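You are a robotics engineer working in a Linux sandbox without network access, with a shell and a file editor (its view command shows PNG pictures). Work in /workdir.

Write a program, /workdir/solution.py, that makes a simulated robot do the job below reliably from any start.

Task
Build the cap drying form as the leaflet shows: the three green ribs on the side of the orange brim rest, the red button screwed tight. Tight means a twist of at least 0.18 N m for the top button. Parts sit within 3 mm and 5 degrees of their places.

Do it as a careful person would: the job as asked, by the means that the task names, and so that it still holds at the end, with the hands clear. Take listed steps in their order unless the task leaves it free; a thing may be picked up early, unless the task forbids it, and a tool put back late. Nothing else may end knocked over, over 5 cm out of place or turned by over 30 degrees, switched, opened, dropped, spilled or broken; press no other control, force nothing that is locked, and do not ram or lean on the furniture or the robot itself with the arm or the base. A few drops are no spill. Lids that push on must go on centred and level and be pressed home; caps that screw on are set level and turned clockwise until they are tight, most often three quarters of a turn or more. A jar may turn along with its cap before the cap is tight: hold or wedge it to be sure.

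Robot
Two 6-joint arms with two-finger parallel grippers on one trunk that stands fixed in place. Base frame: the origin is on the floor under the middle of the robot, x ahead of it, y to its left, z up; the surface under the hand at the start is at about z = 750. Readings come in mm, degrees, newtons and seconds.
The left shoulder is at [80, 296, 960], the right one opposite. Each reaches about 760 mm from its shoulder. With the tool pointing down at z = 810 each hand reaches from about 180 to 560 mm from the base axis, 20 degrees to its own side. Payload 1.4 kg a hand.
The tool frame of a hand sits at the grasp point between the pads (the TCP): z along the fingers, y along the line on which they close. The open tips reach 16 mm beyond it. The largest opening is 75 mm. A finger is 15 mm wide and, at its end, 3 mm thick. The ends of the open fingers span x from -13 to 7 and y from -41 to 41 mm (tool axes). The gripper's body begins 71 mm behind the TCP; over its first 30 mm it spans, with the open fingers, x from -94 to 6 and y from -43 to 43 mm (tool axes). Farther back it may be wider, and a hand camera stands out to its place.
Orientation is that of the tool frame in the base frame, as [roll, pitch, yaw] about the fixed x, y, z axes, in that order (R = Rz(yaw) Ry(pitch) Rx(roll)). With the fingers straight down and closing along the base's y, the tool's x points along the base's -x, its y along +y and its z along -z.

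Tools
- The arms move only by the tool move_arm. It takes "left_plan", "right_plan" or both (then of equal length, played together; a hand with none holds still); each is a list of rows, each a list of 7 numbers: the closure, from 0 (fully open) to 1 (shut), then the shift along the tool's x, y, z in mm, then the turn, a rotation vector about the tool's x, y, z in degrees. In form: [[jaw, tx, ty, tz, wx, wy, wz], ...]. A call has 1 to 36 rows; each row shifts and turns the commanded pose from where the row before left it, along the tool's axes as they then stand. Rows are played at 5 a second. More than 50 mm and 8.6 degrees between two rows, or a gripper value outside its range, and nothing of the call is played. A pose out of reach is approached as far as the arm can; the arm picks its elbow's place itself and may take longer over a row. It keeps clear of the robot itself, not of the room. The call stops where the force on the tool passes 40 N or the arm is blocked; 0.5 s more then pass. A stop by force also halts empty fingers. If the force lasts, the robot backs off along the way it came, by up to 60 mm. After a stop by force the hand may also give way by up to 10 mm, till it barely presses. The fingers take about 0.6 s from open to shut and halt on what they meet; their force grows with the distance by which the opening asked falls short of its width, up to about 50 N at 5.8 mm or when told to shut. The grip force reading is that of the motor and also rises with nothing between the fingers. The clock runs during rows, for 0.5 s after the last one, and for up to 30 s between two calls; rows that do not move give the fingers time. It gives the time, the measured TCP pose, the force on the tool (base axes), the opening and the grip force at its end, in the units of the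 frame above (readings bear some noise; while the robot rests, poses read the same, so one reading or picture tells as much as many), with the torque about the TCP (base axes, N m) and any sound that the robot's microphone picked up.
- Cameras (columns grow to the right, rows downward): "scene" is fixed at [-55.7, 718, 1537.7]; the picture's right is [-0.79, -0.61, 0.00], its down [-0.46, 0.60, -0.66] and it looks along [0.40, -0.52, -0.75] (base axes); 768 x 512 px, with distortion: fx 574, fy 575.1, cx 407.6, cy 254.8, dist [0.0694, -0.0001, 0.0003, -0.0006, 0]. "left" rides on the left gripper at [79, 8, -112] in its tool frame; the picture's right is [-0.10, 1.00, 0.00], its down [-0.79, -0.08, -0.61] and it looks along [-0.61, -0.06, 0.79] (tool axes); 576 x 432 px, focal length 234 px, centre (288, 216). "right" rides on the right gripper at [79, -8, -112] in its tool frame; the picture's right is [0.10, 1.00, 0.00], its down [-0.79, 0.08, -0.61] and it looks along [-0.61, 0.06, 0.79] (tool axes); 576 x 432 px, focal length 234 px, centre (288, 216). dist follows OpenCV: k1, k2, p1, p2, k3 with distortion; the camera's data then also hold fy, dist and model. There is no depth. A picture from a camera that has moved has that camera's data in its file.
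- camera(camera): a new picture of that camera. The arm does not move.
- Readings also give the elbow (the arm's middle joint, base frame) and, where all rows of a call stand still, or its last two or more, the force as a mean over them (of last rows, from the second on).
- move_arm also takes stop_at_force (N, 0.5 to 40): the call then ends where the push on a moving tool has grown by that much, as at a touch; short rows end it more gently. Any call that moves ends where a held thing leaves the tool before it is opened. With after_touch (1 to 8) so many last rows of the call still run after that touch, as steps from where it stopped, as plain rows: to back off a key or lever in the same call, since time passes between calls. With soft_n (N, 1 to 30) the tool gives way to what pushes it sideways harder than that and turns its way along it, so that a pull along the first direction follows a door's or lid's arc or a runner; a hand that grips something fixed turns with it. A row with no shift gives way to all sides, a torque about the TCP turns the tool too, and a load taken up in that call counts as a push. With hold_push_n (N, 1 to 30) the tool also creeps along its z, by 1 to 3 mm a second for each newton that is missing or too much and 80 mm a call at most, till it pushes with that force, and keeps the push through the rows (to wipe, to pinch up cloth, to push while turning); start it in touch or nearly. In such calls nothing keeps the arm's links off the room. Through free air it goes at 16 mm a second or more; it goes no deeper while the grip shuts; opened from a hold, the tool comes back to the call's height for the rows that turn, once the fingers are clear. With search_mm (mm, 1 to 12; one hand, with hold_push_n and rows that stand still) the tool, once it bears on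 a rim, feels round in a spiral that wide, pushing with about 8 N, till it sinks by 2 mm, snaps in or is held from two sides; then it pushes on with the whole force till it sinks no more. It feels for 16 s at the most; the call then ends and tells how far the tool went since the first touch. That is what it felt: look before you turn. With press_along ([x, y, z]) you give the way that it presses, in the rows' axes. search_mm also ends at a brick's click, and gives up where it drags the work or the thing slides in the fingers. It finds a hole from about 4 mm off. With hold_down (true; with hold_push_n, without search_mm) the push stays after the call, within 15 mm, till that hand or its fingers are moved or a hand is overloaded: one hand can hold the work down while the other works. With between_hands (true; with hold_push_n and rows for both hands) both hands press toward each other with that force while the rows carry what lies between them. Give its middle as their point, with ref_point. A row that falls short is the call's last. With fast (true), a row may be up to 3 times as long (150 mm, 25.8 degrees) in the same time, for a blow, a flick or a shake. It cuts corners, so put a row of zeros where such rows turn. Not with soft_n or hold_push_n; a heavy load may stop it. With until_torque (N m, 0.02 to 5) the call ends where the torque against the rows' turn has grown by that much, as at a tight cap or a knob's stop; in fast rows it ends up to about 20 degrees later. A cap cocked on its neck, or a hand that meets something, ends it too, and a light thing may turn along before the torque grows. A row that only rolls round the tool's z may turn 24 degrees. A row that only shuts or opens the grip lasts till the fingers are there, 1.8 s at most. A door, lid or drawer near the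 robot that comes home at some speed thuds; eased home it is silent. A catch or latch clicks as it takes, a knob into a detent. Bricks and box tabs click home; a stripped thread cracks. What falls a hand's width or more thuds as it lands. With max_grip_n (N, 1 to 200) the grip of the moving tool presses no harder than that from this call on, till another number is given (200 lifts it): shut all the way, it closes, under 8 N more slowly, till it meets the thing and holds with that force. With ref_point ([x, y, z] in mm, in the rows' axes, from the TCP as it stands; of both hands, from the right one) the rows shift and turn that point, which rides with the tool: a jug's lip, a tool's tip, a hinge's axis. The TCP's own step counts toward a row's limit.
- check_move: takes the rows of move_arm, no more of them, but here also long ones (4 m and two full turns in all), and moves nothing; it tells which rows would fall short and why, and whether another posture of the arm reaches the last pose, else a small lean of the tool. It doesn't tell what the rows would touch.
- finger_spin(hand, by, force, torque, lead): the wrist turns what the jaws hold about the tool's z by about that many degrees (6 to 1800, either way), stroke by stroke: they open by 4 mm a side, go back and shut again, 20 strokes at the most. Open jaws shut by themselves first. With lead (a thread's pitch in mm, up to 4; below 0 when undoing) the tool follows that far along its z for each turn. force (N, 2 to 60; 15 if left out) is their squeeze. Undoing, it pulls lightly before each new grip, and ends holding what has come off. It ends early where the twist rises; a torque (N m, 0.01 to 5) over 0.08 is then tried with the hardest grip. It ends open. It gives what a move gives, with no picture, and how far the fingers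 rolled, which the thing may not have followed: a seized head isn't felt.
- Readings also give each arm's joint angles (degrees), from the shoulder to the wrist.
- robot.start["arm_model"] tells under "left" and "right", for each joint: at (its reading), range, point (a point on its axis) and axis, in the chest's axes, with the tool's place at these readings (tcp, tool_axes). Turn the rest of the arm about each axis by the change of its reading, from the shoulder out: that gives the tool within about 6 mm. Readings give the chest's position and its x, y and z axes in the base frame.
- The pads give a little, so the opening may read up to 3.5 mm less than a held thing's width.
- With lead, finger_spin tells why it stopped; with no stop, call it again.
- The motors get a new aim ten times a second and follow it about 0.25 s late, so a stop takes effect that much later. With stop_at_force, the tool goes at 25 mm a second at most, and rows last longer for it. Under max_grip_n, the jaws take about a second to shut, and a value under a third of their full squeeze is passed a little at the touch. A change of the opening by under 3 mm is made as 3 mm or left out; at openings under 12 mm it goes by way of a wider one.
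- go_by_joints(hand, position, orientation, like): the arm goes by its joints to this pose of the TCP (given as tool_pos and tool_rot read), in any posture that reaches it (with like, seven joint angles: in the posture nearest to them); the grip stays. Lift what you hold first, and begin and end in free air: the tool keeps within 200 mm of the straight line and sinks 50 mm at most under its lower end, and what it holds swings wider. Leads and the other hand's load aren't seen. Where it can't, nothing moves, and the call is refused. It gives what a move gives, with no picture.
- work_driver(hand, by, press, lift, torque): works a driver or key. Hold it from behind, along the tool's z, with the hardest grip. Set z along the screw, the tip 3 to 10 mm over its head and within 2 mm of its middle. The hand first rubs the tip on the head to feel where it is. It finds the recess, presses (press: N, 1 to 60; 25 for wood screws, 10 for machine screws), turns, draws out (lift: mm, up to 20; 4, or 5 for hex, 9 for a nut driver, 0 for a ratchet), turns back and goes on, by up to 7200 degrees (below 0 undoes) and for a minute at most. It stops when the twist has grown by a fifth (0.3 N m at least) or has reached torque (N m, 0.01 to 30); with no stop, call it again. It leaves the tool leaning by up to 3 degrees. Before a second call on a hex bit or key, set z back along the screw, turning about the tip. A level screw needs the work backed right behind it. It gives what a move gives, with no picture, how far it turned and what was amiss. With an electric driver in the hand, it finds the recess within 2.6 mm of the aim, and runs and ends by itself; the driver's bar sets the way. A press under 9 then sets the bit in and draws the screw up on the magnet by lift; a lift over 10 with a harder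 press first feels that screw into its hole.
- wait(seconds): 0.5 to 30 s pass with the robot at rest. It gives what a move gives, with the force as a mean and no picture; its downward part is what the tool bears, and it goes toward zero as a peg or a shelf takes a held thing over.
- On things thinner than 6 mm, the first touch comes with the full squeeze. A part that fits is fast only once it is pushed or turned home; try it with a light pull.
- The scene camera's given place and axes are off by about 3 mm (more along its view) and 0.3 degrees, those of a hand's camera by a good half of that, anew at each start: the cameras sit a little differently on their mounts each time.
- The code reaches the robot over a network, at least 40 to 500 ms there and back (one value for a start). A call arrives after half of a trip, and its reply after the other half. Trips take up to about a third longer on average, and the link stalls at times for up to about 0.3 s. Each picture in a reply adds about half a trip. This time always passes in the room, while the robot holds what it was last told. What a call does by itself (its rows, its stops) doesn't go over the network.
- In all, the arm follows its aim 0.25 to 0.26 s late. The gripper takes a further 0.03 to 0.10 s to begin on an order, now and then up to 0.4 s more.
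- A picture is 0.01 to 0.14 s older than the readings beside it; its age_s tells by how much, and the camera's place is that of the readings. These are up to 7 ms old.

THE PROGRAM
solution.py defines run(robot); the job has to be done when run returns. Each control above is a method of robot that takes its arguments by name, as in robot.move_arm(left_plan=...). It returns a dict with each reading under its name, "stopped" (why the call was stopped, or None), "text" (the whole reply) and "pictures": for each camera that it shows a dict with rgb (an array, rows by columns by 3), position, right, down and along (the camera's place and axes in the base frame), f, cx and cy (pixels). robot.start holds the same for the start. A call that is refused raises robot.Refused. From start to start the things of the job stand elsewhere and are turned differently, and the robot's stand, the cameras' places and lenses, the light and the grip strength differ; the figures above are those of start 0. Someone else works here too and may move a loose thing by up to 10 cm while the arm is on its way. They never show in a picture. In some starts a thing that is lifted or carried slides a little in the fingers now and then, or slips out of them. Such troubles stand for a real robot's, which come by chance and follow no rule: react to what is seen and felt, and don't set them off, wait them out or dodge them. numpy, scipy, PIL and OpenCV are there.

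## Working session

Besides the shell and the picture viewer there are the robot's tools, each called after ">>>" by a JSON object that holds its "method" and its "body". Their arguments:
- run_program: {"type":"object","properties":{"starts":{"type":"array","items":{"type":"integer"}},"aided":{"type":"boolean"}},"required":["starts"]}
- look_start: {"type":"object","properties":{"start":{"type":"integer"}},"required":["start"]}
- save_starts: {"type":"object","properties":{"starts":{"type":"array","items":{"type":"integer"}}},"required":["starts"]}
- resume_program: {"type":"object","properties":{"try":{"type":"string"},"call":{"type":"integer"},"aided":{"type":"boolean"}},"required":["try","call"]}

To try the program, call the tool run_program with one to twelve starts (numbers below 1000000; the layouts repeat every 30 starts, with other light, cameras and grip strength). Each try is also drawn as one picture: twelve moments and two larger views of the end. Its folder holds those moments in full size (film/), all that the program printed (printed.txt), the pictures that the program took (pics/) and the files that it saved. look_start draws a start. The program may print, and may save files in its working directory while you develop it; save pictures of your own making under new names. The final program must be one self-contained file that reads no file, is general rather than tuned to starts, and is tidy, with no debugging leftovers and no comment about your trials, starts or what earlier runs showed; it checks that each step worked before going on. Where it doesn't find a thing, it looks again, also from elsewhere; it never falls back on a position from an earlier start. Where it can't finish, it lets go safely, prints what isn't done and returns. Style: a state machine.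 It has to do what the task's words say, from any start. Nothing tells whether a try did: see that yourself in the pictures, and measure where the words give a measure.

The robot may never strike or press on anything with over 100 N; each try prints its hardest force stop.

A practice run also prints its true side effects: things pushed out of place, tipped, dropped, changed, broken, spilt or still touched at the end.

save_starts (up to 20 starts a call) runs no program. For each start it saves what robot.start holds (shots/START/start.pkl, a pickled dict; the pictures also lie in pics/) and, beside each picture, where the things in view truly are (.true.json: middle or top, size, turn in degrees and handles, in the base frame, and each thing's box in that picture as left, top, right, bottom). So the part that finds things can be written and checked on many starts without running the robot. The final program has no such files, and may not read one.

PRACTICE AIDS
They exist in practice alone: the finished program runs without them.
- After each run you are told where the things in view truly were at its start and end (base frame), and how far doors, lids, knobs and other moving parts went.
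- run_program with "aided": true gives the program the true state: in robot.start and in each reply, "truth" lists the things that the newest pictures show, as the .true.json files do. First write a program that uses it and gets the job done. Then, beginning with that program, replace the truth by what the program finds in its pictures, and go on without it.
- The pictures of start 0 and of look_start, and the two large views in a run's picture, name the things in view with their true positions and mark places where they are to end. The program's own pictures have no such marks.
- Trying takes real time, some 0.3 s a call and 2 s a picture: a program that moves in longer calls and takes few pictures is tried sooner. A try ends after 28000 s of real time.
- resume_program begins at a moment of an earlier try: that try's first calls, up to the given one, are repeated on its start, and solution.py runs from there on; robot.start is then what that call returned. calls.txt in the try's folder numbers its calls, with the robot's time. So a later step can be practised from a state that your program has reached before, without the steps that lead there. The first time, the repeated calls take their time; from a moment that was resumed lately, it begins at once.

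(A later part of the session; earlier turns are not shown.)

```bash
cd /workdir; ls; ls src exp runs; wc -l src/*.py exp/geo.py; cat src/00_head.py src/10_math.py
```

```text
exp
kin0.py
pics
runs
shots
solution.py
src
start0
v
exp:
G.json
arm.py
arm2.py
armdata.pkl
ba.py
base.py
cal1.pkl
cal1.py
cv.py
e1.py
e2.py
e3.py
e4.py
fake.py
geo.py
gr.py
mont.py
ov.py
rect.py
t1.py
truth.py

runs:
003_start1
004_start1
005_start1
006_start4
007_start1
007_start2
007_start3
007_start7
008_start1
008_start4
009_start1
009_start12
009_start22
009_start9

src:
00_head.py
10_math.py
20_shapes.py
25_robot_body.py
30_picture.py
40_world.py
50_room.py
60_arms.py
   10 src/00_head.py
  145 src/10_math.py
  112 src/20_shapes.py
   24 src/25_robot_body.py
  123 src/30_picture.py
  240 src/40_world.py
  113 src/50_room.py
   57 src/60_arms.py
   58 exp/geo.py
  882 total
"""Builds the cap drying form."""
import functools
import math

import cv2
import numpy as np
from scipy.sparse.csgraph import dijkstra
from scipy.spatial import ConvexHull
from scipy.spatial.transform import Rotation

# ---------------------------------------------------------------- frames and kinematics

SIDE = {'left': 1, 'right': -1}
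OTHER = {'left': 'right', 'right': 'left'}
JOINT_LO = np.array([-148., -88, 24, -88, 2, -118])
JOINT_HI = np.array([173., 118, 175, 88, 178, 118])
FLIP = np.diag([-1., 1, -1, 1])
FOREARM, FOREARM_BEND = np.hypot(245, 60), np.degrees(np.arctan2(60, 245))


def turn(i, j, deg):
    c, s = math.cos(math.radians(deg)), math.sin(math.radians(deg))
    T = np.eye(4)
    T[i, i], T[i, j], T[j, i], T[j, j] = c, -s, s, c
    return T


def rx(deg):
    return turn(1, 2, deg)


def ry(deg):
    return turn(2, 0, deg)


def rz(deg):
    return turn(0, 1, deg)


def tr(*p):
    T = np.eye(4)
    T[:3, 3] = p[0] if len(p) == 1 else p
    return T


def inv(T):
    out = np.eye(4)
    out[:3, :3] = T[:3, :3].T
    out[:3, 3] = -T[:3, :3].T @ T[:3, 3]
    return out


def apply(T, points):
    return np.asarray(points, float) @ T[:3, :3].T + T[:3, 3]


def to_vec(T):
    """A pose as shift (mm) and rotation vector (degrees)."""
    return np.r_[T[:3, 3], Rotation.from_matrix(T[:3, :3]).as_rotvec(degrees=True)]


def from_vec(v):
    T = tr(v[:3])
    T[:3, :3] = cv2.Rodrigues(np.radians(np.asarray(v[3:], float)))[0]
    return T


def blend(A, B, share):
    T = A @ from_vec(np.r_[0, 0, 0, to_vec(inv(A) @ B)[3:] * share])
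    T[:3, 3] = A[:3, 3] + share * (B[:3, 3] - A[:3, 3])
    return T


def wrap(deg, period=360):
    return (deg + period / 2) % period - period / 2


def heading(v):
    return math.degrees(math.atan2(v[1], v[0]))


def yaw(T):
    return heading(T[:3, 0])


def lean(T):
    return math.degrees(math.acos(min(1.0, T[2, 2])))


def unit(deg):
    return np.array([math.cos(math.radians(deg)), math.sin(math.radians(deg)), 0])


def tool(position, azimuth, tilt):
    """Tool pose with level jaws; the fingers point down, tilted forward towards the azimuth."""
    return tr(position) @ rz(azimuth) @ ry(-tilt) @ FLIP


def arm_base(hand):
    return np.array([60., 300 * SIDE[hand], 960])


def bearing(hand, point):
    return heading(np.asarray(point)[:2] - arm_base(hand)[:2])


def chain(hand, q):
    """Frames of the six joints (each turns about its JOINT_AXES axis) and of the tool."""
    s = SIDE[hand]
    frames = [tr(arm_base(hand)) @ rz(-s * q[0])]
    for link in (tr(20, 0, 0) @ ry(q[1]), tr(0, 0, 264) @ ry(q[2] - 90), tr(245, 0, 60) @ ry(q[3] - 90),
                 tr(0, 0, -74) @ rx(s * (q[4] - 90)), rz(s * q[5]), tr(-44, 0, -166.3) @ FLIP):
        frames.append(frames[-1] @ link)
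    return frames


def joint_axes(hand, frames):
    s = SIDE[hand]
    return np.array([sign * F[:3, k] for F, k, sign in zip(frames, (2, 1, 1, 1, 0, 2), (-s, 1, 1, 1, s, s))])


def fk(hand, q):
    return chain(hand, q)[-1]


def ik(hand, T):
    """Joint angles (elbow up) for a tool pose, or None if the pose lies beyond the arm's length."""
    s = SIDE[hand]
    wrist = T[:3, 3] - 166.3 * T[:3, 2] - 44 * T[:3, 0] - arm_base(hand)
    azimuth = heading(wrist)
    M = rz(-azimuth) @ T @ FLIP
    pitch = math.atan2(M[0, 2], M[2, 2])
    r = math.hypot(wrist[0], wrist[1]) - 20 + 74 * math.sin(pitch)
    z = wrist[2] + 74 * math.cos(pitch)
    c = (r * r + z * z - 264 ** 2 - FOREARM ** 2) / (2 * 264 * FOREARM)
    if abs(c) > 1:
        return None
    bend = math.acos(c)
    shoulder = math.degrees(math.atan2(r, z) - math.atan2(FOREARM * math.sin(bend), 264 + FOREARM * c))
    elbow = math.degrees(bend) + FOREARM_BEND
    swing = math.degrees(math.asin(np.clip(-M[1, 2], -1, 1)))
    return np.array([-s * azimuth, shoulder, elbow, math.degrees(pitch) - shoulder - elbow + 180,
                     90 + s * swing, s * math.degrees(math.atan2(M[1, 0], M[1, 1]))])


def joint_margin(q):
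    return -99.0 if q is None else float(min((q - JOINT_LO).min(), (JOINT_HI - q).min()))


def read_pose(reply, hand):
    T = tr(reply[hand + '_tool_pos'])
    T[:3, :3] = Rotation.from_euler('xyz', reply[hand + '_tool_rot'], degrees=True).as_matrix()
    return T
```

```bash
cd /workdir; cat src/20_shapes.py src/25_robot_body.py exp/geo.py; cat exp/G.json
```

```text
# ---------------------------------------------------------------- shapes

def circle(r, n=40):
    a = np.arange(n) * 2 * np.pi / n
    return r * np.c_[np.cos(a), np.sin(a)]


def rectangle(x0, x1, y0, y1):
    return np.array([[x0, y0], [x1, y0], [x1, y1], [x0, y1]], float)


def square(side):
    return rectangle(-side / 2, side / 2, -side / 2, side / 2)


def at_height(outline, z):
    return np.c_[outline, np.full(len(outline), float(z))]


def box(x0, x1, y0, y1, z0, z1):
    return np.vstack([at_height(rectangle(x0, x1, y0, y1), z) for z in (z0, z1)])


def rod(r, z0, z1, n=16):
    return np.vstack([at_height(circle(r, n), z) for z in (z0, z1)])


def normalised(v):
    return v / np.maximum(np.linalg.norm(v, axis=-1, keepdims=True), 1e-9)


class Solid:
    """A convex body, kept as its planes."""

    def __init__(self, corners):
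        hull = ConvexHull(corners)
        self.corners, self.facets = hull.points[hull.vertices], hull.points[hull.simplices]
        self.planes = np.unique(np.round(hull.equations, 5), axis=0)
        self.centre = (self.corners.min(0) + self.corners.max(0)) / 2
        self.radius = np.linalg.norm(self.corners - self.centre, axis=1).max()

    def hides(self, eye, points, grow):
        """Which points are hidden from the eye by this body, grown by so many millimetres."""
        ray = points - eye
        t = np.clip(ray @ (self.centre - eye) / (ray * ray).sum(1), 0, 1)
        out = np.linalg.norm(eye + t[:, None] * ray - self.centre, axis=1) < self.radius + max(grow, 0)
        if out.any():
            start = self.planes[:, :3] @ eye + self.planes[:, 3] - grow
            rate = ray[out] @ self.planes[:, :3].T
            rate[np.abs(rate) < 1e-9] = 1e-9
            t = -start / rate
            out[out] = np.where(rate < 0, t, 0).max(1).clip(0) < np.where(rate > 0, t, 1).min(1).clip(None, 1)
        return out

    def cloud(self, step):
        """Points all over the surface, about a step apart."""
        points = [self.corners]
        for a, b, c in self.facets:
            n = int(max(map(np.linalg.norm, (b - a, c - a, c - b))) * 2 / step) + 1
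            i, j = np.triu_indices(n + 1)
            points.append(a + np.outer(i, b - a) / n + np.outer(j - i, c - a) / n)
        points = np.vstack(points)
        return points[np.union1d(np.unique(points // step, axis=0, return_index=True)[1], range(len(self.corners)))]

    def distance(self, points):
        """A lower bound of the points' distances from the body; negative inside it."""
        return (points @ self.planes[:, :3].T + self.planes[:, 3]).max(1)


class Shape:
    """What a thing looks like (points on its edges) and what room it takes (convex solids)."""

    def __init__(self):
        self.solids, self.rows = [], []

    def solid(self, corners):
        self.solids.append(Solid(corners))
        return self

    def loft(self, rings, paint, place=np.eye(4), hole=False, use=None, sides=True, creases=True, step=2.5):
        """Adds the edges of the surface through anticlockwise rings, listed from the bottom up."""
        rings = np.array([apply(place, ring) for ring in rings])
        ahead = np.roll(rings, -1, axis=1)
        walls = normalised(np.cross(ahead[:-1] - rings[:-1], rings[1:] - rings[:-1])) * (-1 if hole else 1)
        cap = np.tile(place[:3, 2], (1, rings.shape[1], 1))
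        faces = np.concatenate([-cap, walls, cap])
        edges = [(rings[k], ahead[k], faces[k], faces[k + 1]) for k in (range(len(rings)) if use is None else use)]
        if sides:
            edges += [(rings[k], rings[k + 1], np.roll(walls[k], 1, axis=0), walls[k]) for k in range(len(walls))]
        for a, b, first, second in (edge for group in edges for edge in zip(*group)):
            length = np.linalg.norm(b - a)
            n = int(length / step + 0.61) or 1
            sharp = creases and first @ second < 0.8
            for t in (np.arange(n) + 0.5) / n:
                self.rows.append(np.r_[a + t * (b - a), (b - a) / length, first, second, sharp, hole,
                                       PAINTS.index(paint), length / n])
        return self

    def prism(self, outline, z0, z1, paint, **options):
        return self.loft([at_height(outline, z0), at_height(outline, z1)], paint, **options)

    def lathe(self, profile, paint, n=40, **options):
        return self.loft([at_height(circle(r, n), z) for r, z in profile], paint, **options)

    def done(self):
        rows = np.array(self.rows).reshape(-1, 16)
        self.points, self.along, self.first, self.second = (rows[:, k:k + 3] for k in (0, 3, 6, 9))
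        self.sharp, self.hole = rows[:, 12] > 0, rows[:, 13] > 0
        self.paint, self.length = rows[:, 14].astype(int), rows[:, 15]
        return self



def finger_solids(side):
    tip = [[7, 0, 16], [-5, 0, 16], [7, 3, 16], [-5, 3, 16], [-44, 0, -35], [-44, 0, -68], [8, 0, -68],
           [-44, 15, -35], [-44, 22, -68], [8, 24, -68], [8, 24, -58]]
    heel = [[x, y, z] for x, z in ((-44, -35), (-44, -68), (-96, -56), (-96, -68)) for y in (0, 15 if z > -40 else 21)]
    return [Solid(np.array(corners) * [1., side, 1]) for corners in (tip, heel)]


FINGERS = {side: finger_solids(side) for side in (1, -1)}
PALM = [Solid(box(-96, 8, -46, 46, -90, -61)), Solid(rod(31, -200, -90, 12) + [-44, 0, 0]),
        Solid(box(-96, -70, -18, 18, -120, -90))]
CAMERA = [Solid(apply(tr(88, 0, -124) @ ry(-37.6), box(-15, 15, -15, 15, -15, 15))),
          Solid(box(-16, 85, -6, 6, -132, -118))]
LINKS = [(1, Solid(box(-32, 32, -36, 36, -30, 290))),
         (2, Solid(np.vstack([box(-40, 50, -40, 40, -30, 90), box(200, 280, -32, 32, 25, 95)]))),
         (3, Solid(box(-35, 85, -32, 32, -105, 25)))]
SHELF = Solid(box(-200, 135, -400, 400, 0, 875))


def hand_solids(hand, width):
    """(place in the tool's frame, solid) of the fingers, the palm and the camera."""
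    return ([(tr(0, side * width / 2, 0), solid) for side in FINGERS for solid in FINGERS[side]]
            + [(np.eye(4), solid) for solid in PALM] + [(tr(0, 8 * SIDE[hand], 0), solid) for solid in CAMERA])

PAINTS=['any','wood','slate','metal','black','orange','blue','white','green','yellow','red']
G=dict(foot_r=75,foot_h=13,foot_c=2.5,foot_r2=72.5,foot_b=1.5,sh=210,stud_r=3.8,post=12,pc=.6,top=227,
 sl_r=13.5,sl_hole=10,co_r=15.5,co_hole=10,co_h=16,sl_h=50,di_r=26,di_h=10,di_hole=5,bu_r=14,bu_h=18,bu_r2=11.5,bu_h2=14.5,
 pl_r=89,pl_t=12,s0=47,s1=78,sw=6.5,hub=28,pl_h=36,hole=13.2,
 bhub=28,bh=26,bt=5,bx0=14,bw0=13.5,bxk=123,bx1=133,bw1=55.5,bx2=139,lip0=18,lip1=34,
 r_in=14,r_top=92,r_k=64,r_b=37,r_out=84,n_green=2.8,n_yellow=2.3,tab0=47.5,tab1=77.5,tab_h=11,rib_t=6,
 bl=162.5,bw=100,hl=28,hw=8,hh=21,rowx=50,rowy=142.5,hoff=12,rmid=49.5)
import os,json
if os.path.exists('/workdir/exp/G.json'): G.update(json.load(open('/workdir/exp/G.json')))
UPRIGHT=rx(90)
def eased(side,c):
    a,b=side/2,side/2-c
    return np.array([[a,-b],[a,b],[b,a],[-b,a],[-a,b],[-a,-b],[-b,-a],[b,-a]])
def make(G,only=None):
    g=type('g',(),G);S={}
    S['foot']=(Shape().lathe([(g.foot_r,g.foot_b),(g.foot_r,g.foot_h-g.foot_c),(g.foot_r2,g.foot_h)],'slate',n=96,creases=False,step=5)
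      .prism(eased(g.post,g.pc),g.foot_h,g.sh,'metal',use=[1],creases=False).lathe([(g.stud_r,g.sh),(g.stud_r,g.top-2),(g.stud_r-1,g.top)],'metal',n=24,use=[2],creases=False)
      .solid(rod(g.foot_r-2,0,g.foot_h-.5,24)).solid(box(-5.7,5.7,-5.7,5.7,g.foot_h,g.sh)).solid(rod(3.5,g.sh,g.top-.5,8)).done())
    for n,r,h,hole,paint in (('sleeve',g.sl_r,g.sl_h,g.sl_hole,'black'),('collar',g.co_r,g.co_h,g.co_hole,'blue'),('disc',g.di_r,g.di_h,g.di_hole,'white')):
        S[n]=Shape().lathe([(r,0),(r,h)],paint,creases=False).lathe([(hole,0),(hole,h)],paint,n=20,hole=True,sides=False,creases=False).solid(rod(r,0,h)).done()
    S['button']=Shape().lathe([(g.bu_r,0),(g.bu_r,g.bu_h2),(g.bu_r2,g.bu_h)],'red',creases=False).solid(rod(g.bu_r-.5,0,g.bu_h-2)).done()
    s=Shape().lathe([(g.pl_r,0),(g.pl_r,g.pl_t)],'white',n=120,step=5,creases=False)
    for k in range(8): s.prism(rectangle(g.s0,g.s1,-g.sw/2,g.sw/2),0,g.pl_t,'white',place=rz(45*k),hole=True,sides=False,use=[1])
    s.prism(square(g.hole),0,g.pl_h,'white',hole=True,sides=False,use=[1])
    S['plate']=s.solid(rod(g.pl_r,0,g.pl_t,32)).solid(box(-g.hub/2,g.hub/2,-g.hub/2,g.hub/2,g.pl_t,g.pl_h)).done()
    blade=np.array([[g.bx0,-g.bw0],[g.bxk,-g.bw1],[g.bx2,-g.bw1],[g.bx2,g.bw1],[g.bxk,g.bw1],[g.bx0,g.bw0]])
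    ys=np.linspace(1,-1,13);lip=np.vstack([[[-g.bw1,0],[g.bw1,0]],np.c_[g.bw1*ys,g.lip1-(g.lip1-g.lip0)*ys**2]]);LP=rz(90)@rx(90)
    s=Shape().prism(eased(g.bhub,.8),0,g.bh,'orange',creases=False).prism(square(g.hole),0,g.bh,'orange',hole=True,sides=False,use=[1]).prism(blade,0,g.bt,'orange',creases=False,step=4).prism(lip,g.bx1,g.bx2,'orange',place=LP,creases=False,step=4)
    S['brim']=s.solid(box(-g.bhub/2,g.bhub/2,-g.bhub/2,g.bhub/2,0,g.bh)).solid(np.vstack([at_height(blade,0),at_height(blade,g.bt)])).solid(apply(LP,np.vstack([at_height(lip,g.bx1),at_height(lip,g.bx2)]))).done()
    tab=rectangle(g.tab0,g.tab1,-g.tab_h,0);t=g.rib_t/2
    for n in('green','yellow'):
        a=np.radians(np.arange(0,91,6.));k=G['n_'+n];d=np.c_[np.cos(a),np.sin(a)].clip(0)
        arc=d/(d**k).sum(1)[:,None]**(1/k)*[g.r_out-g.r_in,g.r_top]+[g.r_in,0]
        prof=np.vstack([arc,[[g.r_in,g.r_k],[g.r_b,0]]])
        S[n]=(Shape().prism(prof,-t,t,n,place=UPRIGHT,creases=False).prism(tab,-t+.3,t-.3,n,place=UPRIGHT,creases=False)
          .solid(apply(UPRIGHT,np.vstack([at_height(prof,-t),at_height(prof,t)]))).solid(box(g.tab0,g.tab1,-t+.3,t-.3,-g.tab_h,2)).done())
    S['plate board']=Shape().prism(rectangle(-g.bw,g.bw,-g.bl,g.bl),0,8,'wood',creases=False,step=8).solid(box(-g.bw,g.bw,-g.bl,g.bl,0,8)).done()
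    s=Shape().prism(rectangle(-g.bw,g.bw,-g.bl,g.bl),0,8,'wood',creases=False,step=8).solid(box(-g.bw,g.bw,-g.bl,g.bl,0,8))
    for i in range(8):
        x,y=(-g.rowx if i<4 else g.rowx)+g.hoff,-g.rowy+45*(i%4);s.solid(box(x-g.hl,x+g.hl,y-g.hw,y+g.hw,8,g.hh))
    S['rib board']=s.done()
    return S
PAINT_RANGE=np.array([
 [[-9,-9,-9],[9,9,9],[1,1,1]],
 [[-0.8,0.07,-0.52],[0.25,0.25,-0.22],[.25,.05,.06]],
 [[-1.3,-0.17,-0.09],[-0.42,-0.04,0.06],[.1,.04,.05]],
 [[-9,-9,-9],[9,9,9],[1,1,1]],
 [[-3,-0.12,-0.2],[-0.9,0.1,0.05],[.15,.08,.1]],
 [[-1.3,0.4,-1.5],[0.2,0.85,-0.5],[.3,.07,.1]],
 [[-1.5,-0.7,0.2],[0.1,-0.15,0.7],[.3,.08,.06]],
 [[0.18,-0.07,-0.17],[1.5,0.04,-0.03],[.07,.04,.04]],
 [[-1.7,-0.8,-0.8],[0.0,-0.22,-0.25],[.3,.06,.08]],
 [[-1.5,0.0,-1.9],[0.2,0.24,-0.72],[.3,.06,.1]],
 [[-1.5,0.7,-0.35],[0.1,1.5,0.1],[.3,.12,.08]]])
SHAPES=make(G)
def shape_of(n): return SHAPES[n] if n in SHAPES else SHAPES[n.split()[0]]
ARM_SPREAD=np.zeros(6);DRIFT_SPREAD=np.array([5,5,5,2,2,2.]);DRIFT_LENGTH=30
def error_terms(h,q): return np.eye(6)
{"foot_r": 75.05250249210991, "foot_h": 16.066786664358805, "foot_c": 3.3359110652184416, "foot_r2": 71.97109343913888, "foot_b": 1.7944743058722203, "sh": 209.21393218978503, "stud_r": 3.77246628388687, "post": 12, "pc": 0.18258348735626753, "top": 227.30467481383525, "sl_r": 13.915621660462685, "sl_hole": 9.55508851325637, "co_r": 15.980135133801053, "co_hole": 9.413151052628965, "co_h": 15.361242014046455, "sl_h": 49.28474942308973, "di_r": 25.850767548078252, "di_h": 9.45368485064301, "di_hole": 4.676921241191968, "bu_r": 13.767716370812412, "bu_h": 17.36223162514893, "bu_r2": 9.103640508448189, "bu_h2": 14.248031611582515, "pl_r": 88.94828527033651, "pl_t": 12.080574533083476, "s0": 50.14760308920738, "s1": 81.78233362565707, "sw": 6.245794053384719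, "hub": 28.0, "pl_h": 36.08245451340926, "hole": 12.253642245659925, "bhub": 29.415160608579527, "bh": 21.54230395545917, "bt": 3.7339145913732645, "bx0": 14, "bw0": 13.655199469294804, "bxk": 125.10612735860222, "bx1": 132.68005827186408, "bw1": 55.85712303624331, "bx2": 138.35996343305507, "lip0": 15.915887208729705, "lip1": 32.34060858542232, "r_in": 14.382816311641616, "r_top": 92.52684964826562, "r_k": 65.92415157940088, "r_b": 36.942315242958784, "r_out": 83.94981076449007, "n_green": 2.9751135028973175, "n_yellow": 2.193909516430606, "tab0": 47.5, "tab1": 77.5, "tab_h": 11, "rib_t": 5.899508054499267, "bl": 162.25182760662105, "bw": 99.67413652055056, "hl": 28, "hw": 8, "hh": 21, "rowx": 50, "rowy": 142.5, "hoff": 12, "rmid": 49.5}
```

```bash
cd /workdir; cat src/30_picture.py src/40_world.py
```

```text
# ---------------------------------------------------------------- pictures

def tone(rgb):
    """Log brightness, redness and blueness of colours that are given relative to the table's."""
    r, g, b = np.moveaxis(np.log(np.maximum(rgb, 0) + 0.045), -1, 0)
    return np.stack([(r + g + b) / 3, r - g, b - g], -1)


def likeness(tones, low, high, soft):
    """How well tones lie in a paint's range: 1 inside, falling off outside."""
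    off = np.maximum(np.maximum(low - tones, tones - high), 0) / soft
    return np.exp(-0.5 * (off * off).sum(-1))


def doubled(normal):
    return np.c_[normal[:, 0] ** 2 - normal[:, 1] ** 2, 2 * normal[:, 0] * normal[:, 1]]


class Picture:
    def __init__(self, name, data, table_colour=None):
        self.name = name
        self.raw = np.asarray(data['rgb'], np.float32)
        self.size = np.array(self.raw.shape[1::-1])
        self.focal = np.array([data['f'], data.get('fy', data['f'])], float)
        self.centre = np.array([data['cx'], data['cy']], float) - 0.5
        self.dist = np.asarray(data.get('dist', np.zeros(5)), float)
        u, _, v = np.linalg.svd(np.array([data['right'], data['down'], data['along']], float).T)
        self.given = tr(data['position'])
        self.given[:3, :3] = u @ v
        if table_colour is not None:
            self.balance(table_colour)

    def balance(self, table_colour):
        self.rgb = cv2.GaussianBlur(self.raw, (0, 0), 0.5) / np.float32(table_colour)
        self.tones, self.masks = tone(cv2.GaussianBlur(self.rgb, (0, 0), 0.7)), {}
        dy, dx = np.gradient(self.tones, axis=(0, 1))
        xx, yy, xy = (cv2.GaussianBlur((a * b).sum(-1), (0, 0), 1.0) for a, b in ((dx, dx), (dy, dy), (dx, dy)))
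        self.grain = np.dstack([xx - yy, 2 * xy]) / (xx + yy + 0.02 ** 2)[..., None]

    def project(self, X):
        """Pixels of points in the camera's frame."""
        p = X[..., :2] / np.maximum(X[..., 2:], 1.0)
        if self.dist.any():
            k1, k2, p1, p2, k3 = self.dist
            x, y = p[..., 0], p[..., 1]
            r = np.minimum(x * x + y * y, 2.0)
            gain = 1 + r * (k1 + r * (k2 + r * k3))
            p = np.stack([x * gain + 2 * p1 * x * y + p2 * (r + 2 * x * x),
                          y * gain + p1 * (r + 2 * y * y) + 2 * p2 * x * y], -1)
        return p * self.focal + self.centre

    def ray(self, pixel):
        p = (np.asarray(pixel, float) - self.centre) / self.focal
        if self.dist.any():
            p = cv2.undistortPoints(p.reshape(1, 1, 2), np.eye(3), self.dist).ravel()
        return np.r_[p, 1.0]

    def inside(self, pixels, margin=4):
        return ((pixels >= margin) & (pixels < self.size - margin)).all(-1)

    def sample(self, image, pixels):
        flat = np.float32(pixels).reshape(len(pixels), -1, 2)
        out = cv2.remap(image, flat, None, cv2.INTER_LINEAR, borderMode=cv2.BORDER_REPLICATE)
        return out.reshape(pixels.shape[:-1] + image.shape[2:])

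    def mask(self, paint):
        if paint not in self.masks:
            self.masks[paint] = np.float32(likeness(self.tones, *np.float32(PAINT_RANGE[paint])))
        return self.masks[paint]

    def cues(self, paint):
        """Per pixel: the edges' direction (as a doubled angle) and the slope of the paint's mask."""
        if (paint, 'cues') not in self.masks:
            mask = cv2.GaussianBlur(self.mask(paint), (0, 0), 1.2)
            self.masks[paint, 'cues'] = np.dstack([self.grain, *(4 * slope for slope in np.gradient(mask)[::-1])])
        return self.masks[paint, 'cues']

    def best_shifts(self, edges, reach, warps, count):
        """The displacements of the edge points, each a shift plus one of the warps, that fit the picture best."""
        pick = np.arange(len(edges.index))[::len(edges.index) // 100 + 1]
        paint, normal = np.bincount(edges.paint).argmax(), edges.normal[pick]
        painted = (edges.bounding & (edges.paint == paint))[pick, None]
        steps = np.arange(-reach, reach + 1, 2.0)
        shifts = np.stack(np.meshgrid(steps, steps), -1).reshape(-1, 2)
        scores = []
        for warp in warps:
            cues = self.sample(self.cues(paint), (edges.pixel + warp)[pick, None] + shifts)
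            direction = np.einsum('ijk,ik->ij', cues[..., :2], doubled(normal)).clip(0) ** 2
            colour = np.einsum('ijk,ik->ij', cues[..., 2:], -normal * painted).clip(-0.3, 0.8)
            scores.append((direction + 0.6 * colour).mean(0) * (1 - 0.2 * (shifts ** 2).sum(1) / reach ** 2))
        scores, found = np.array(scores), []
        top = scores.max()
        while len(found) < count and scores.max() >= 0.8 * top > 0:
            w, k = np.unravel_index(scores.argmax(), scores.shape)
            found.append(warps[w] + shifts[k])
            scores[:, np.linalg.norm(shifts - shifts[k], axis=1) < 5] = -1
        return found

    def measure(self, edges, shift, spread):
        """For each model edge point: the offset along its normal of the likeliest edge, and how good that is."""
        count = int(min(2.5 * spread, 8) * 2) + 5
        offsets = np.arange(-count, count + 1) / 2
        across = (edges.pixel + shift)[:, None] + edges.normal[:, None] * offsets[:, None]
        lengthwise = (edges.normal[:, ::-1] * [1, -1])[:, None, None] * np.array([-1., 0, 1])[:, None]
        colours = self.sample(self.rgb, across[:, :, None] + lengthwise).mean(2)
        change = colours[:, 2:] - colours[:, :-2]
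        grey = change.mean(-1)
        size = np.sqrt(grey ** 2 + 3 * ((change - grey[..., None]) ** 2).mean(-1))
        before, here, after = size[:, 2:-4], size[:, 3:-3], size[:, 4:-2]
        direction = np.einsum('ijk,ik->ij', self.sample(self.grain, across[:, 4:-4]), doubled(edges.normal))
        low, high, soft = np.moveaxis(PAINT_RANGE[edges.paint][:, :, None], 1, 0)
        own, beyond = (likeness(tone(side), low, high, soft) for side in (colours[:, :-8], colours[:, 8:]))
        coloured = (edges.bounding & (edges.paint != PAINTS.index('metal')))[:, None]
        quality = (np.clip(1.4 * direction - 0.2, 0, 1) * ((here >= before) & (here > after))
                   * np.where(coloured, (0.4 + 0.6 * own) * (1 - 0.5 * beyond), 0.7))
        offsets = offsets[4:-4]
        strength = np.sqrt(here / (here.max(1, keepdims=True) + 1e-6))
        best = (quality * strength * np.exp(-0.5 * (offsets / spread) ** 2)).argmax(1)
        rows = np.arange(len(best))
        a, b, c = before[rows, best], here[rows, best], after[rows, best]
        fine = np.clip(0.25 * (a - c) / np.minimum(a - 2 * b + c, -1e-6), -0.3, 0.3)
        return offsets[best] + fine + (edges.normal * shift).sum(1), quality[rows, best] * (strength[rows, best] > 0.3)

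# ---------------------------------------------------------------- the estimate of the world

MIN_EDGE_POINTS, GOOD_FIT, MAX_SURPRISE = 12, 0.5, 6.0
EDGE_NOISE, EDGE_BIAS, EDGE_COUNT = 0.4, 0.15, 40


def spatial(T):
    """Maps a small local shift and turn (mm, degrees) of the frame T to a twist about the origin."""
    R, G = T[:3, :3], np.zeros((6, 6))
    G[:3, :3] = R
    G[3:, 3:] = np.radians(R)
    G[:3, 3:] = np.cross(T[:3, 3], G[3:, 3:].T).T
    return G


class Edges:
    """The points of a thing's edges that a camera should see."""


class World:
    """Kalman filter over the things' poses, the arms' errors and the cameras' mounts."""

    def __init__(self, reply):
        self.block, self.x, self.P = {}, np.zeros(0), np.zeros((0, 0))
        self.parent, self.base = {}, {}
        self.joints, self.width, self.mount, self.table_colour = {}, {}, {}, {}
        self.add('scene', [2.5, 2.5, 5, 0.25, 0.25, 0.25])
        for hand in SIDE:
            self.add(hand + ' arm', ARM_SPREAD)
            self.add(hand + ' drift', DRIFT_SPREAD)
            self.add(hand + ' mount', [1.2, 1.2, 1.2, 0.15, 0.15, 0.15])
            self.mount[hand] = inv(read_pose(reply, hand)) @ Picture(hand, reply['pictures'][hand]).given
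        self.follow(reply)

    def add(self, name, spread):
        """Starts a part of the state afresh."""
        if name not in self.block:
            n, m = len(self.x), len(spread)
            self.block[name] = slice(n, n + m)
            self.x, self.P = np.pad(self.x, (0, m)), np.pad(self.P, (0, m))
        b = self.block[name]
        self.x[b], self.P[b, :], self.P[:, b] = 0, 0, 0
        self.P[b, b] = np.diag(np.square(spread, dtype=float))

    def loosen(self, name, spread):
        b = self.block[name]
        self.P[b, b] += np.diag(np.square(spread, dtype=float))

    def put(self, name, pose, spread, parent=None):
        """Sets where a thing is believed to be, and what it moves with."""
        self.parent[name] = parent
        self.base[name] = pose if parent is None else inv(self.pose(parent)) @ pose
        self.add(name, spread)

    def forget(self, name):
        self.parent.pop(name, None)

    def follow(self, reply):
        """Takes in new readings. The part of a hand's error that its model misses fades as it travels."""
        for hand in SIDE:
            q = ik(hand, read_pose(reply, hand))
            if q is None:
                q = np.array(reply[hand + '_joint angles'])[[0, 1, 3, 4, 5, 6]]
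            if hand in self.joints:
                keep, b = math.exp(-np.linalg.norm(q - self.joints[hand]) / DRIFT_LENGTH), self.block[hand + ' drift']
                self.x[b] *= keep
                self.P[b, :] *= keep
                self.P[:, b] *= keep
                self.loosen(hand + ' drift', DRIFT_SPREAD * math.sqrt(1 - keep * keep))
            self.joints[hand], self.width[hand] = q, reply[hand + '_gripper_width']

    def reading_for(self, hand, T):
        """The joint readings at which the tool truly has this pose, or None."""
        asked = T
        for _ in range(3):
            q = ik(hand, asked)
            if q is None:
                return None
            asked = asked @ inv(self.true_tool(hand, q)) @ T
        return ik(hand, asked)

    def holder(self, name):
        """The hand or the loose thing that the named thing moves with in the end."""
        return name if self.parent.get(name) is None else self.holder(self.parent[name])

    def true_chain(self, hand, q):
        return chain(hand, q + error_terms(hand, q) @ self.x[self.block[hand + ' arm']])

    def true_tool(self, hand, q):
        return self.true_chain(hand, q)[-1] @ from_vec(self.x[self.block[hand + ' drift']])

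    def pose(self, name):
        if name in SIDE:
            return self.true_tool(name, self.joints[name])
        T = self.base[name] @ from_vec(self.x[self.block[name]])
        return T if self.parent[name] is None else self.pose(self.parent[name]) @ T

    def twists(self, name):
        """How the named frame moves with the state."""
        if name in SIDE:
            G, frames = np.zeros((6, len(self.x))), self.true_chain(name, self.joints[name])
            axes = np.radians(joint_axes(name, frames))
            per_joint = np.c_[np.cross([F[:3, 3] for F in frames[:6]], axes), axes].T
            G[:, self.block[name + ' arm']] = per_joint @ error_terms(name, self.joints[name])
            G[:, self.block[name + ' drift']] = spatial(frames[-1])
            return G
        G = np.zeros((6, len(self.x))) if self.parent[name] is None else self.twists(self.parent[name])
        G[:, self.block[name]] += spatial(self.pose(name))
        return G

    def camera(self, picture):
        """The camera's pose, and how it moves with the state."""
        if picture.name in SIDE:
            b, G = self.block[picture.name + ' mount'], self.twists(picture.name)
            C = self.pose(picture.name) @ self.mount[picture.name] @ from_vec(self.x[b])
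        else:
            b, G = self.block['scene'], np.zeros((6, len(self.x)))
            C = picture.given @ from_vec(self.x[b])
        G[:, b] += spatial(C)
        return C, G

    def doubt(self, name, other):
        """Standard deviations of a frame's pose (its own axes) relative to another."""
        G = np.linalg.solve(spatial(self.pose(name)), self.twists(name) - self.twists(other))
        return np.sqrt(np.einsum('ij,jk,ik->i', G, self.P, G).clip(0))

    def occluders(self):
        """(name, pose, solid, margin) of all that can hide something."""
        out = [('shelf', np.eye(4), SHELF, 0.0)]
        for name in self.parent:
            T = self.pose(name)
            out += [(name, T, solid, -0.4) for solid in shape_of(name).solids]
        for hand in SIDE:
            frames, T = self.true_chain(hand, self.joints[hand]), self.pose(hand)
            out += [(hand, T @ place, solid, 1.5) for place, solid in hand_solids(hand, self.width[hand])]
            out += [(hand, frames[k], solid, 3.0) for k, solid in LINKS]
        return out

    def edges(self, name, picture, C, occluders, pose=None):
        shape, T = shape_of(name), self.pose(name) if pose is None else pose
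        sight = normalised(apply(inv(T), C[:3, 3]) - shape.points)
        first, second = (shape.first * sight).sum(1), (shape.second * sight).sum(1)
        outline = (first > 0) != (second > 0)
        pick = np.flatnonzero(outline | (shape.sharp & (first > 0) & (second > 0)))
        local = inv(C) @ T
        X = apply(local, shape.points[pick])
        pixel = picture.project(X)
        tangent = picture.project(X + 0.1 * shape.along[pick] @ local[:3, :3].T) - pixel
        span = np.linalg.norm(tangent, axis=1) * 10 * shape.length[pick]
        keep = (X[:, 2] > 25) & picture.inside(pixel) & (np.diff(np.floor(np.cumsum(span) / 2.5), prepend=0) > 0)
        pick, X, pixel, tangent = pick[keep], X[keep], pixel[keep], tangent[keep]
        world, shown = apply(C, X), np.ones(len(X), bool)
        for owner, F, solid, margin in occluders:
            if owner == name and pose is not None:
                continue
            back = inv(F)
            eye = apply(back, C[:3, 3])
            if shown.any() and (owner != picture.name or solid.distance(eye[None])[0] > 5):
                shown[shown] = ~solid.hides(eye, apply(back, world[shown]), margin)
        if pose is not None:
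            for solid in shape.solids:
                shown &= ~solid.hides(apply(inv(T), C[:3, 3]), shape.points[pick], -0.4)
        edges = Edges()
        pick, X, edges.pixel, edges.world = pick[shown], X[shown], pixel[shown], world[shown]
        normal = normalised(tangent[shown][:, ::-1] * [1, -1])
        rim = np.where((np.abs(shape.first[pick, 2]) < 0.5)[:, None], shape.first[pick], shape.second[pick])
        outward = np.where(shape.hole[pick, None], rim, shape.first[pick] + shape.second[pick])
        bulge = picture.project(X + 0.1 * outward @ local[:3, :3].T) - edges.pixel
        edges.normal = normal * np.where((bulge * normal).sum(1) < 0, -1, 1)[:, None]
        edges.index, edges.paint, edges.bounding = pick, shape.paint[pick], (outline | shape.hole)[pick]
        flow = np.stack([np.c_[np.tile(axis, (len(X), 1)), -(X[:, :2] @ axis) / X[:, 2]] / X[:, 2:] @ C[:3, :3].T
                         for axis in np.diag(picture.focal)], 1)
        edges.flow = np.dstack([flow, np.cross(edges.world[:, None], flow)])
        edges.jacobian = np.einsum('ij,ijk->ik', edges.normal, edges.flow)
        return edges

    def starts(self, picture, edges, G):
        """Likely displacements of the edge points, from a coarse search as wide as the estimate's doubt."""
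        values, vectors = np.linalg.eigh(G @ self.P @ G.T)
        modes = edges.flow @ (vectors * np.sqrt(values.clip(0)))
        doubt = np.sqrt((modes ** 2).sum(-1)).max()
        if doubt < 1.2:
            return [np.zeros(2)], doubt
        u, sizes, _ = np.linalg.svd((modes - modes.mean(0)).reshape(-1, 6), full_matrices=False)
        warps = [np.zeros_like(edges.pixel)]
        for mode in (u * sizes).T[:2].reshape(2, -1, 2):
            size = np.sqrt((mode ** 2).sum(1).mean())
            if size > 1.2:
                warps = [warp + share * mode for warp in warps
                         for share in ((0, -0.8, 0.8, -1.7, 1.7) if size > 3 else (0, -1.3, 1.3))]
        reach = 2 * math.ceil(min(3 * np.sqrt((modes.mean(0) ** 2).sum(-1)).max() + 1, 44) / 2)
        return picture.best_shifts(edges, reach, warps, 3), doubt

    def refine(self, picture, name, edges, shift, spreads):
        """Fits the edges from one start. Returns (score, surprise, state, loss of covariance), changing nothing."""
        start, camera = self.x.copy(), self.camera(picture)[1]
        for spread in spreads:
            offset, quality = picture.measure(edges, shift, spread)
            G = self.twists(name) - camera
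            J = np.c_[edges.jacobian, edges.bounding]
            target = offset + edges.jacobian @ G @ (self.x - start)
            miss = offset - (edges.normal * shift).sum(1)
            PG = self.P @ G.T
            prior = np.pad(G @ PG, (0, 1))
            prior[6, 6] = EDGE_BIAS ** 2
            for scale in (spread, 0.5 * spread, 0.4 * spread):
                weight = quality / (1 + (miss / scale) ** 2) ** 2
                weight = weight / EDGE_NOISE ** 2 / (1 + weight.sum() / EDGE_COUNT)
                H = J.T @ (weight[:, None] * J)
                gain = np.linalg.solve(np.eye(7) + H @ prior, np.c_[H, J.T @ (weight * target)])
                miss = target - J @ prior @ gain[:, 7]
            score = float((np.minimum(quality / 0.25, 1) * np.exp(-0.5 * (miss / 0.7) ** 2)).mean())
            self.x = start + PG @ gain[:6, 7]
            C, camera = self.camera(picture)
            edges, shift = self.edges(name, picture, C, self.occluders()), np.zeros(2)
            if len(edges.index) < MIN_EDGE_POINTS:
                score = 0.0
                break
        state, self.x = self.x, start
        surprise = math.sqrt(max(gain[:6, 7] @ prior[:6, :6] @ gain[:6, 7], 0))
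        return score, surprise, state, PG @ gain[:6, :6] @ PG.T

    def match(self, picture, name, good=GOOD_FIT):
        """Fits a thing to the picture and updates the estimate if it fits. Returns the share of its edges found,
        or None if too little of it is in view."""
        C, camera = self.camera(picture)
        edges = self.edges(name, picture, C, self.occluders())
        if len(edges.index) < MIN_EDGE_POINTS:
            return None
        shifts, doubt = self.starts(picture, edges, self.twists(name) - camera)
        spreads = (3.0, 2.0, 1.5, 1.0, 1.0) if doubt > 2.5 else (1.5, 1.0, 1.0)
        fits = [self.refine(picture, name, edges, shift, spreads) for shift in shifts]
        fits = [fit for fit in fits if fit[1] < MAX_SURPRISE]
        if not fits:
            return 0.0
        score, self.surprise, state, loss = max(fits, key=lambda fit: fit[0] - 0.005 * fit[1] ** 2)
        if score >= good:
            self.x, self.P = state, self.P - (loss + loss.T) / 2
        return score
```

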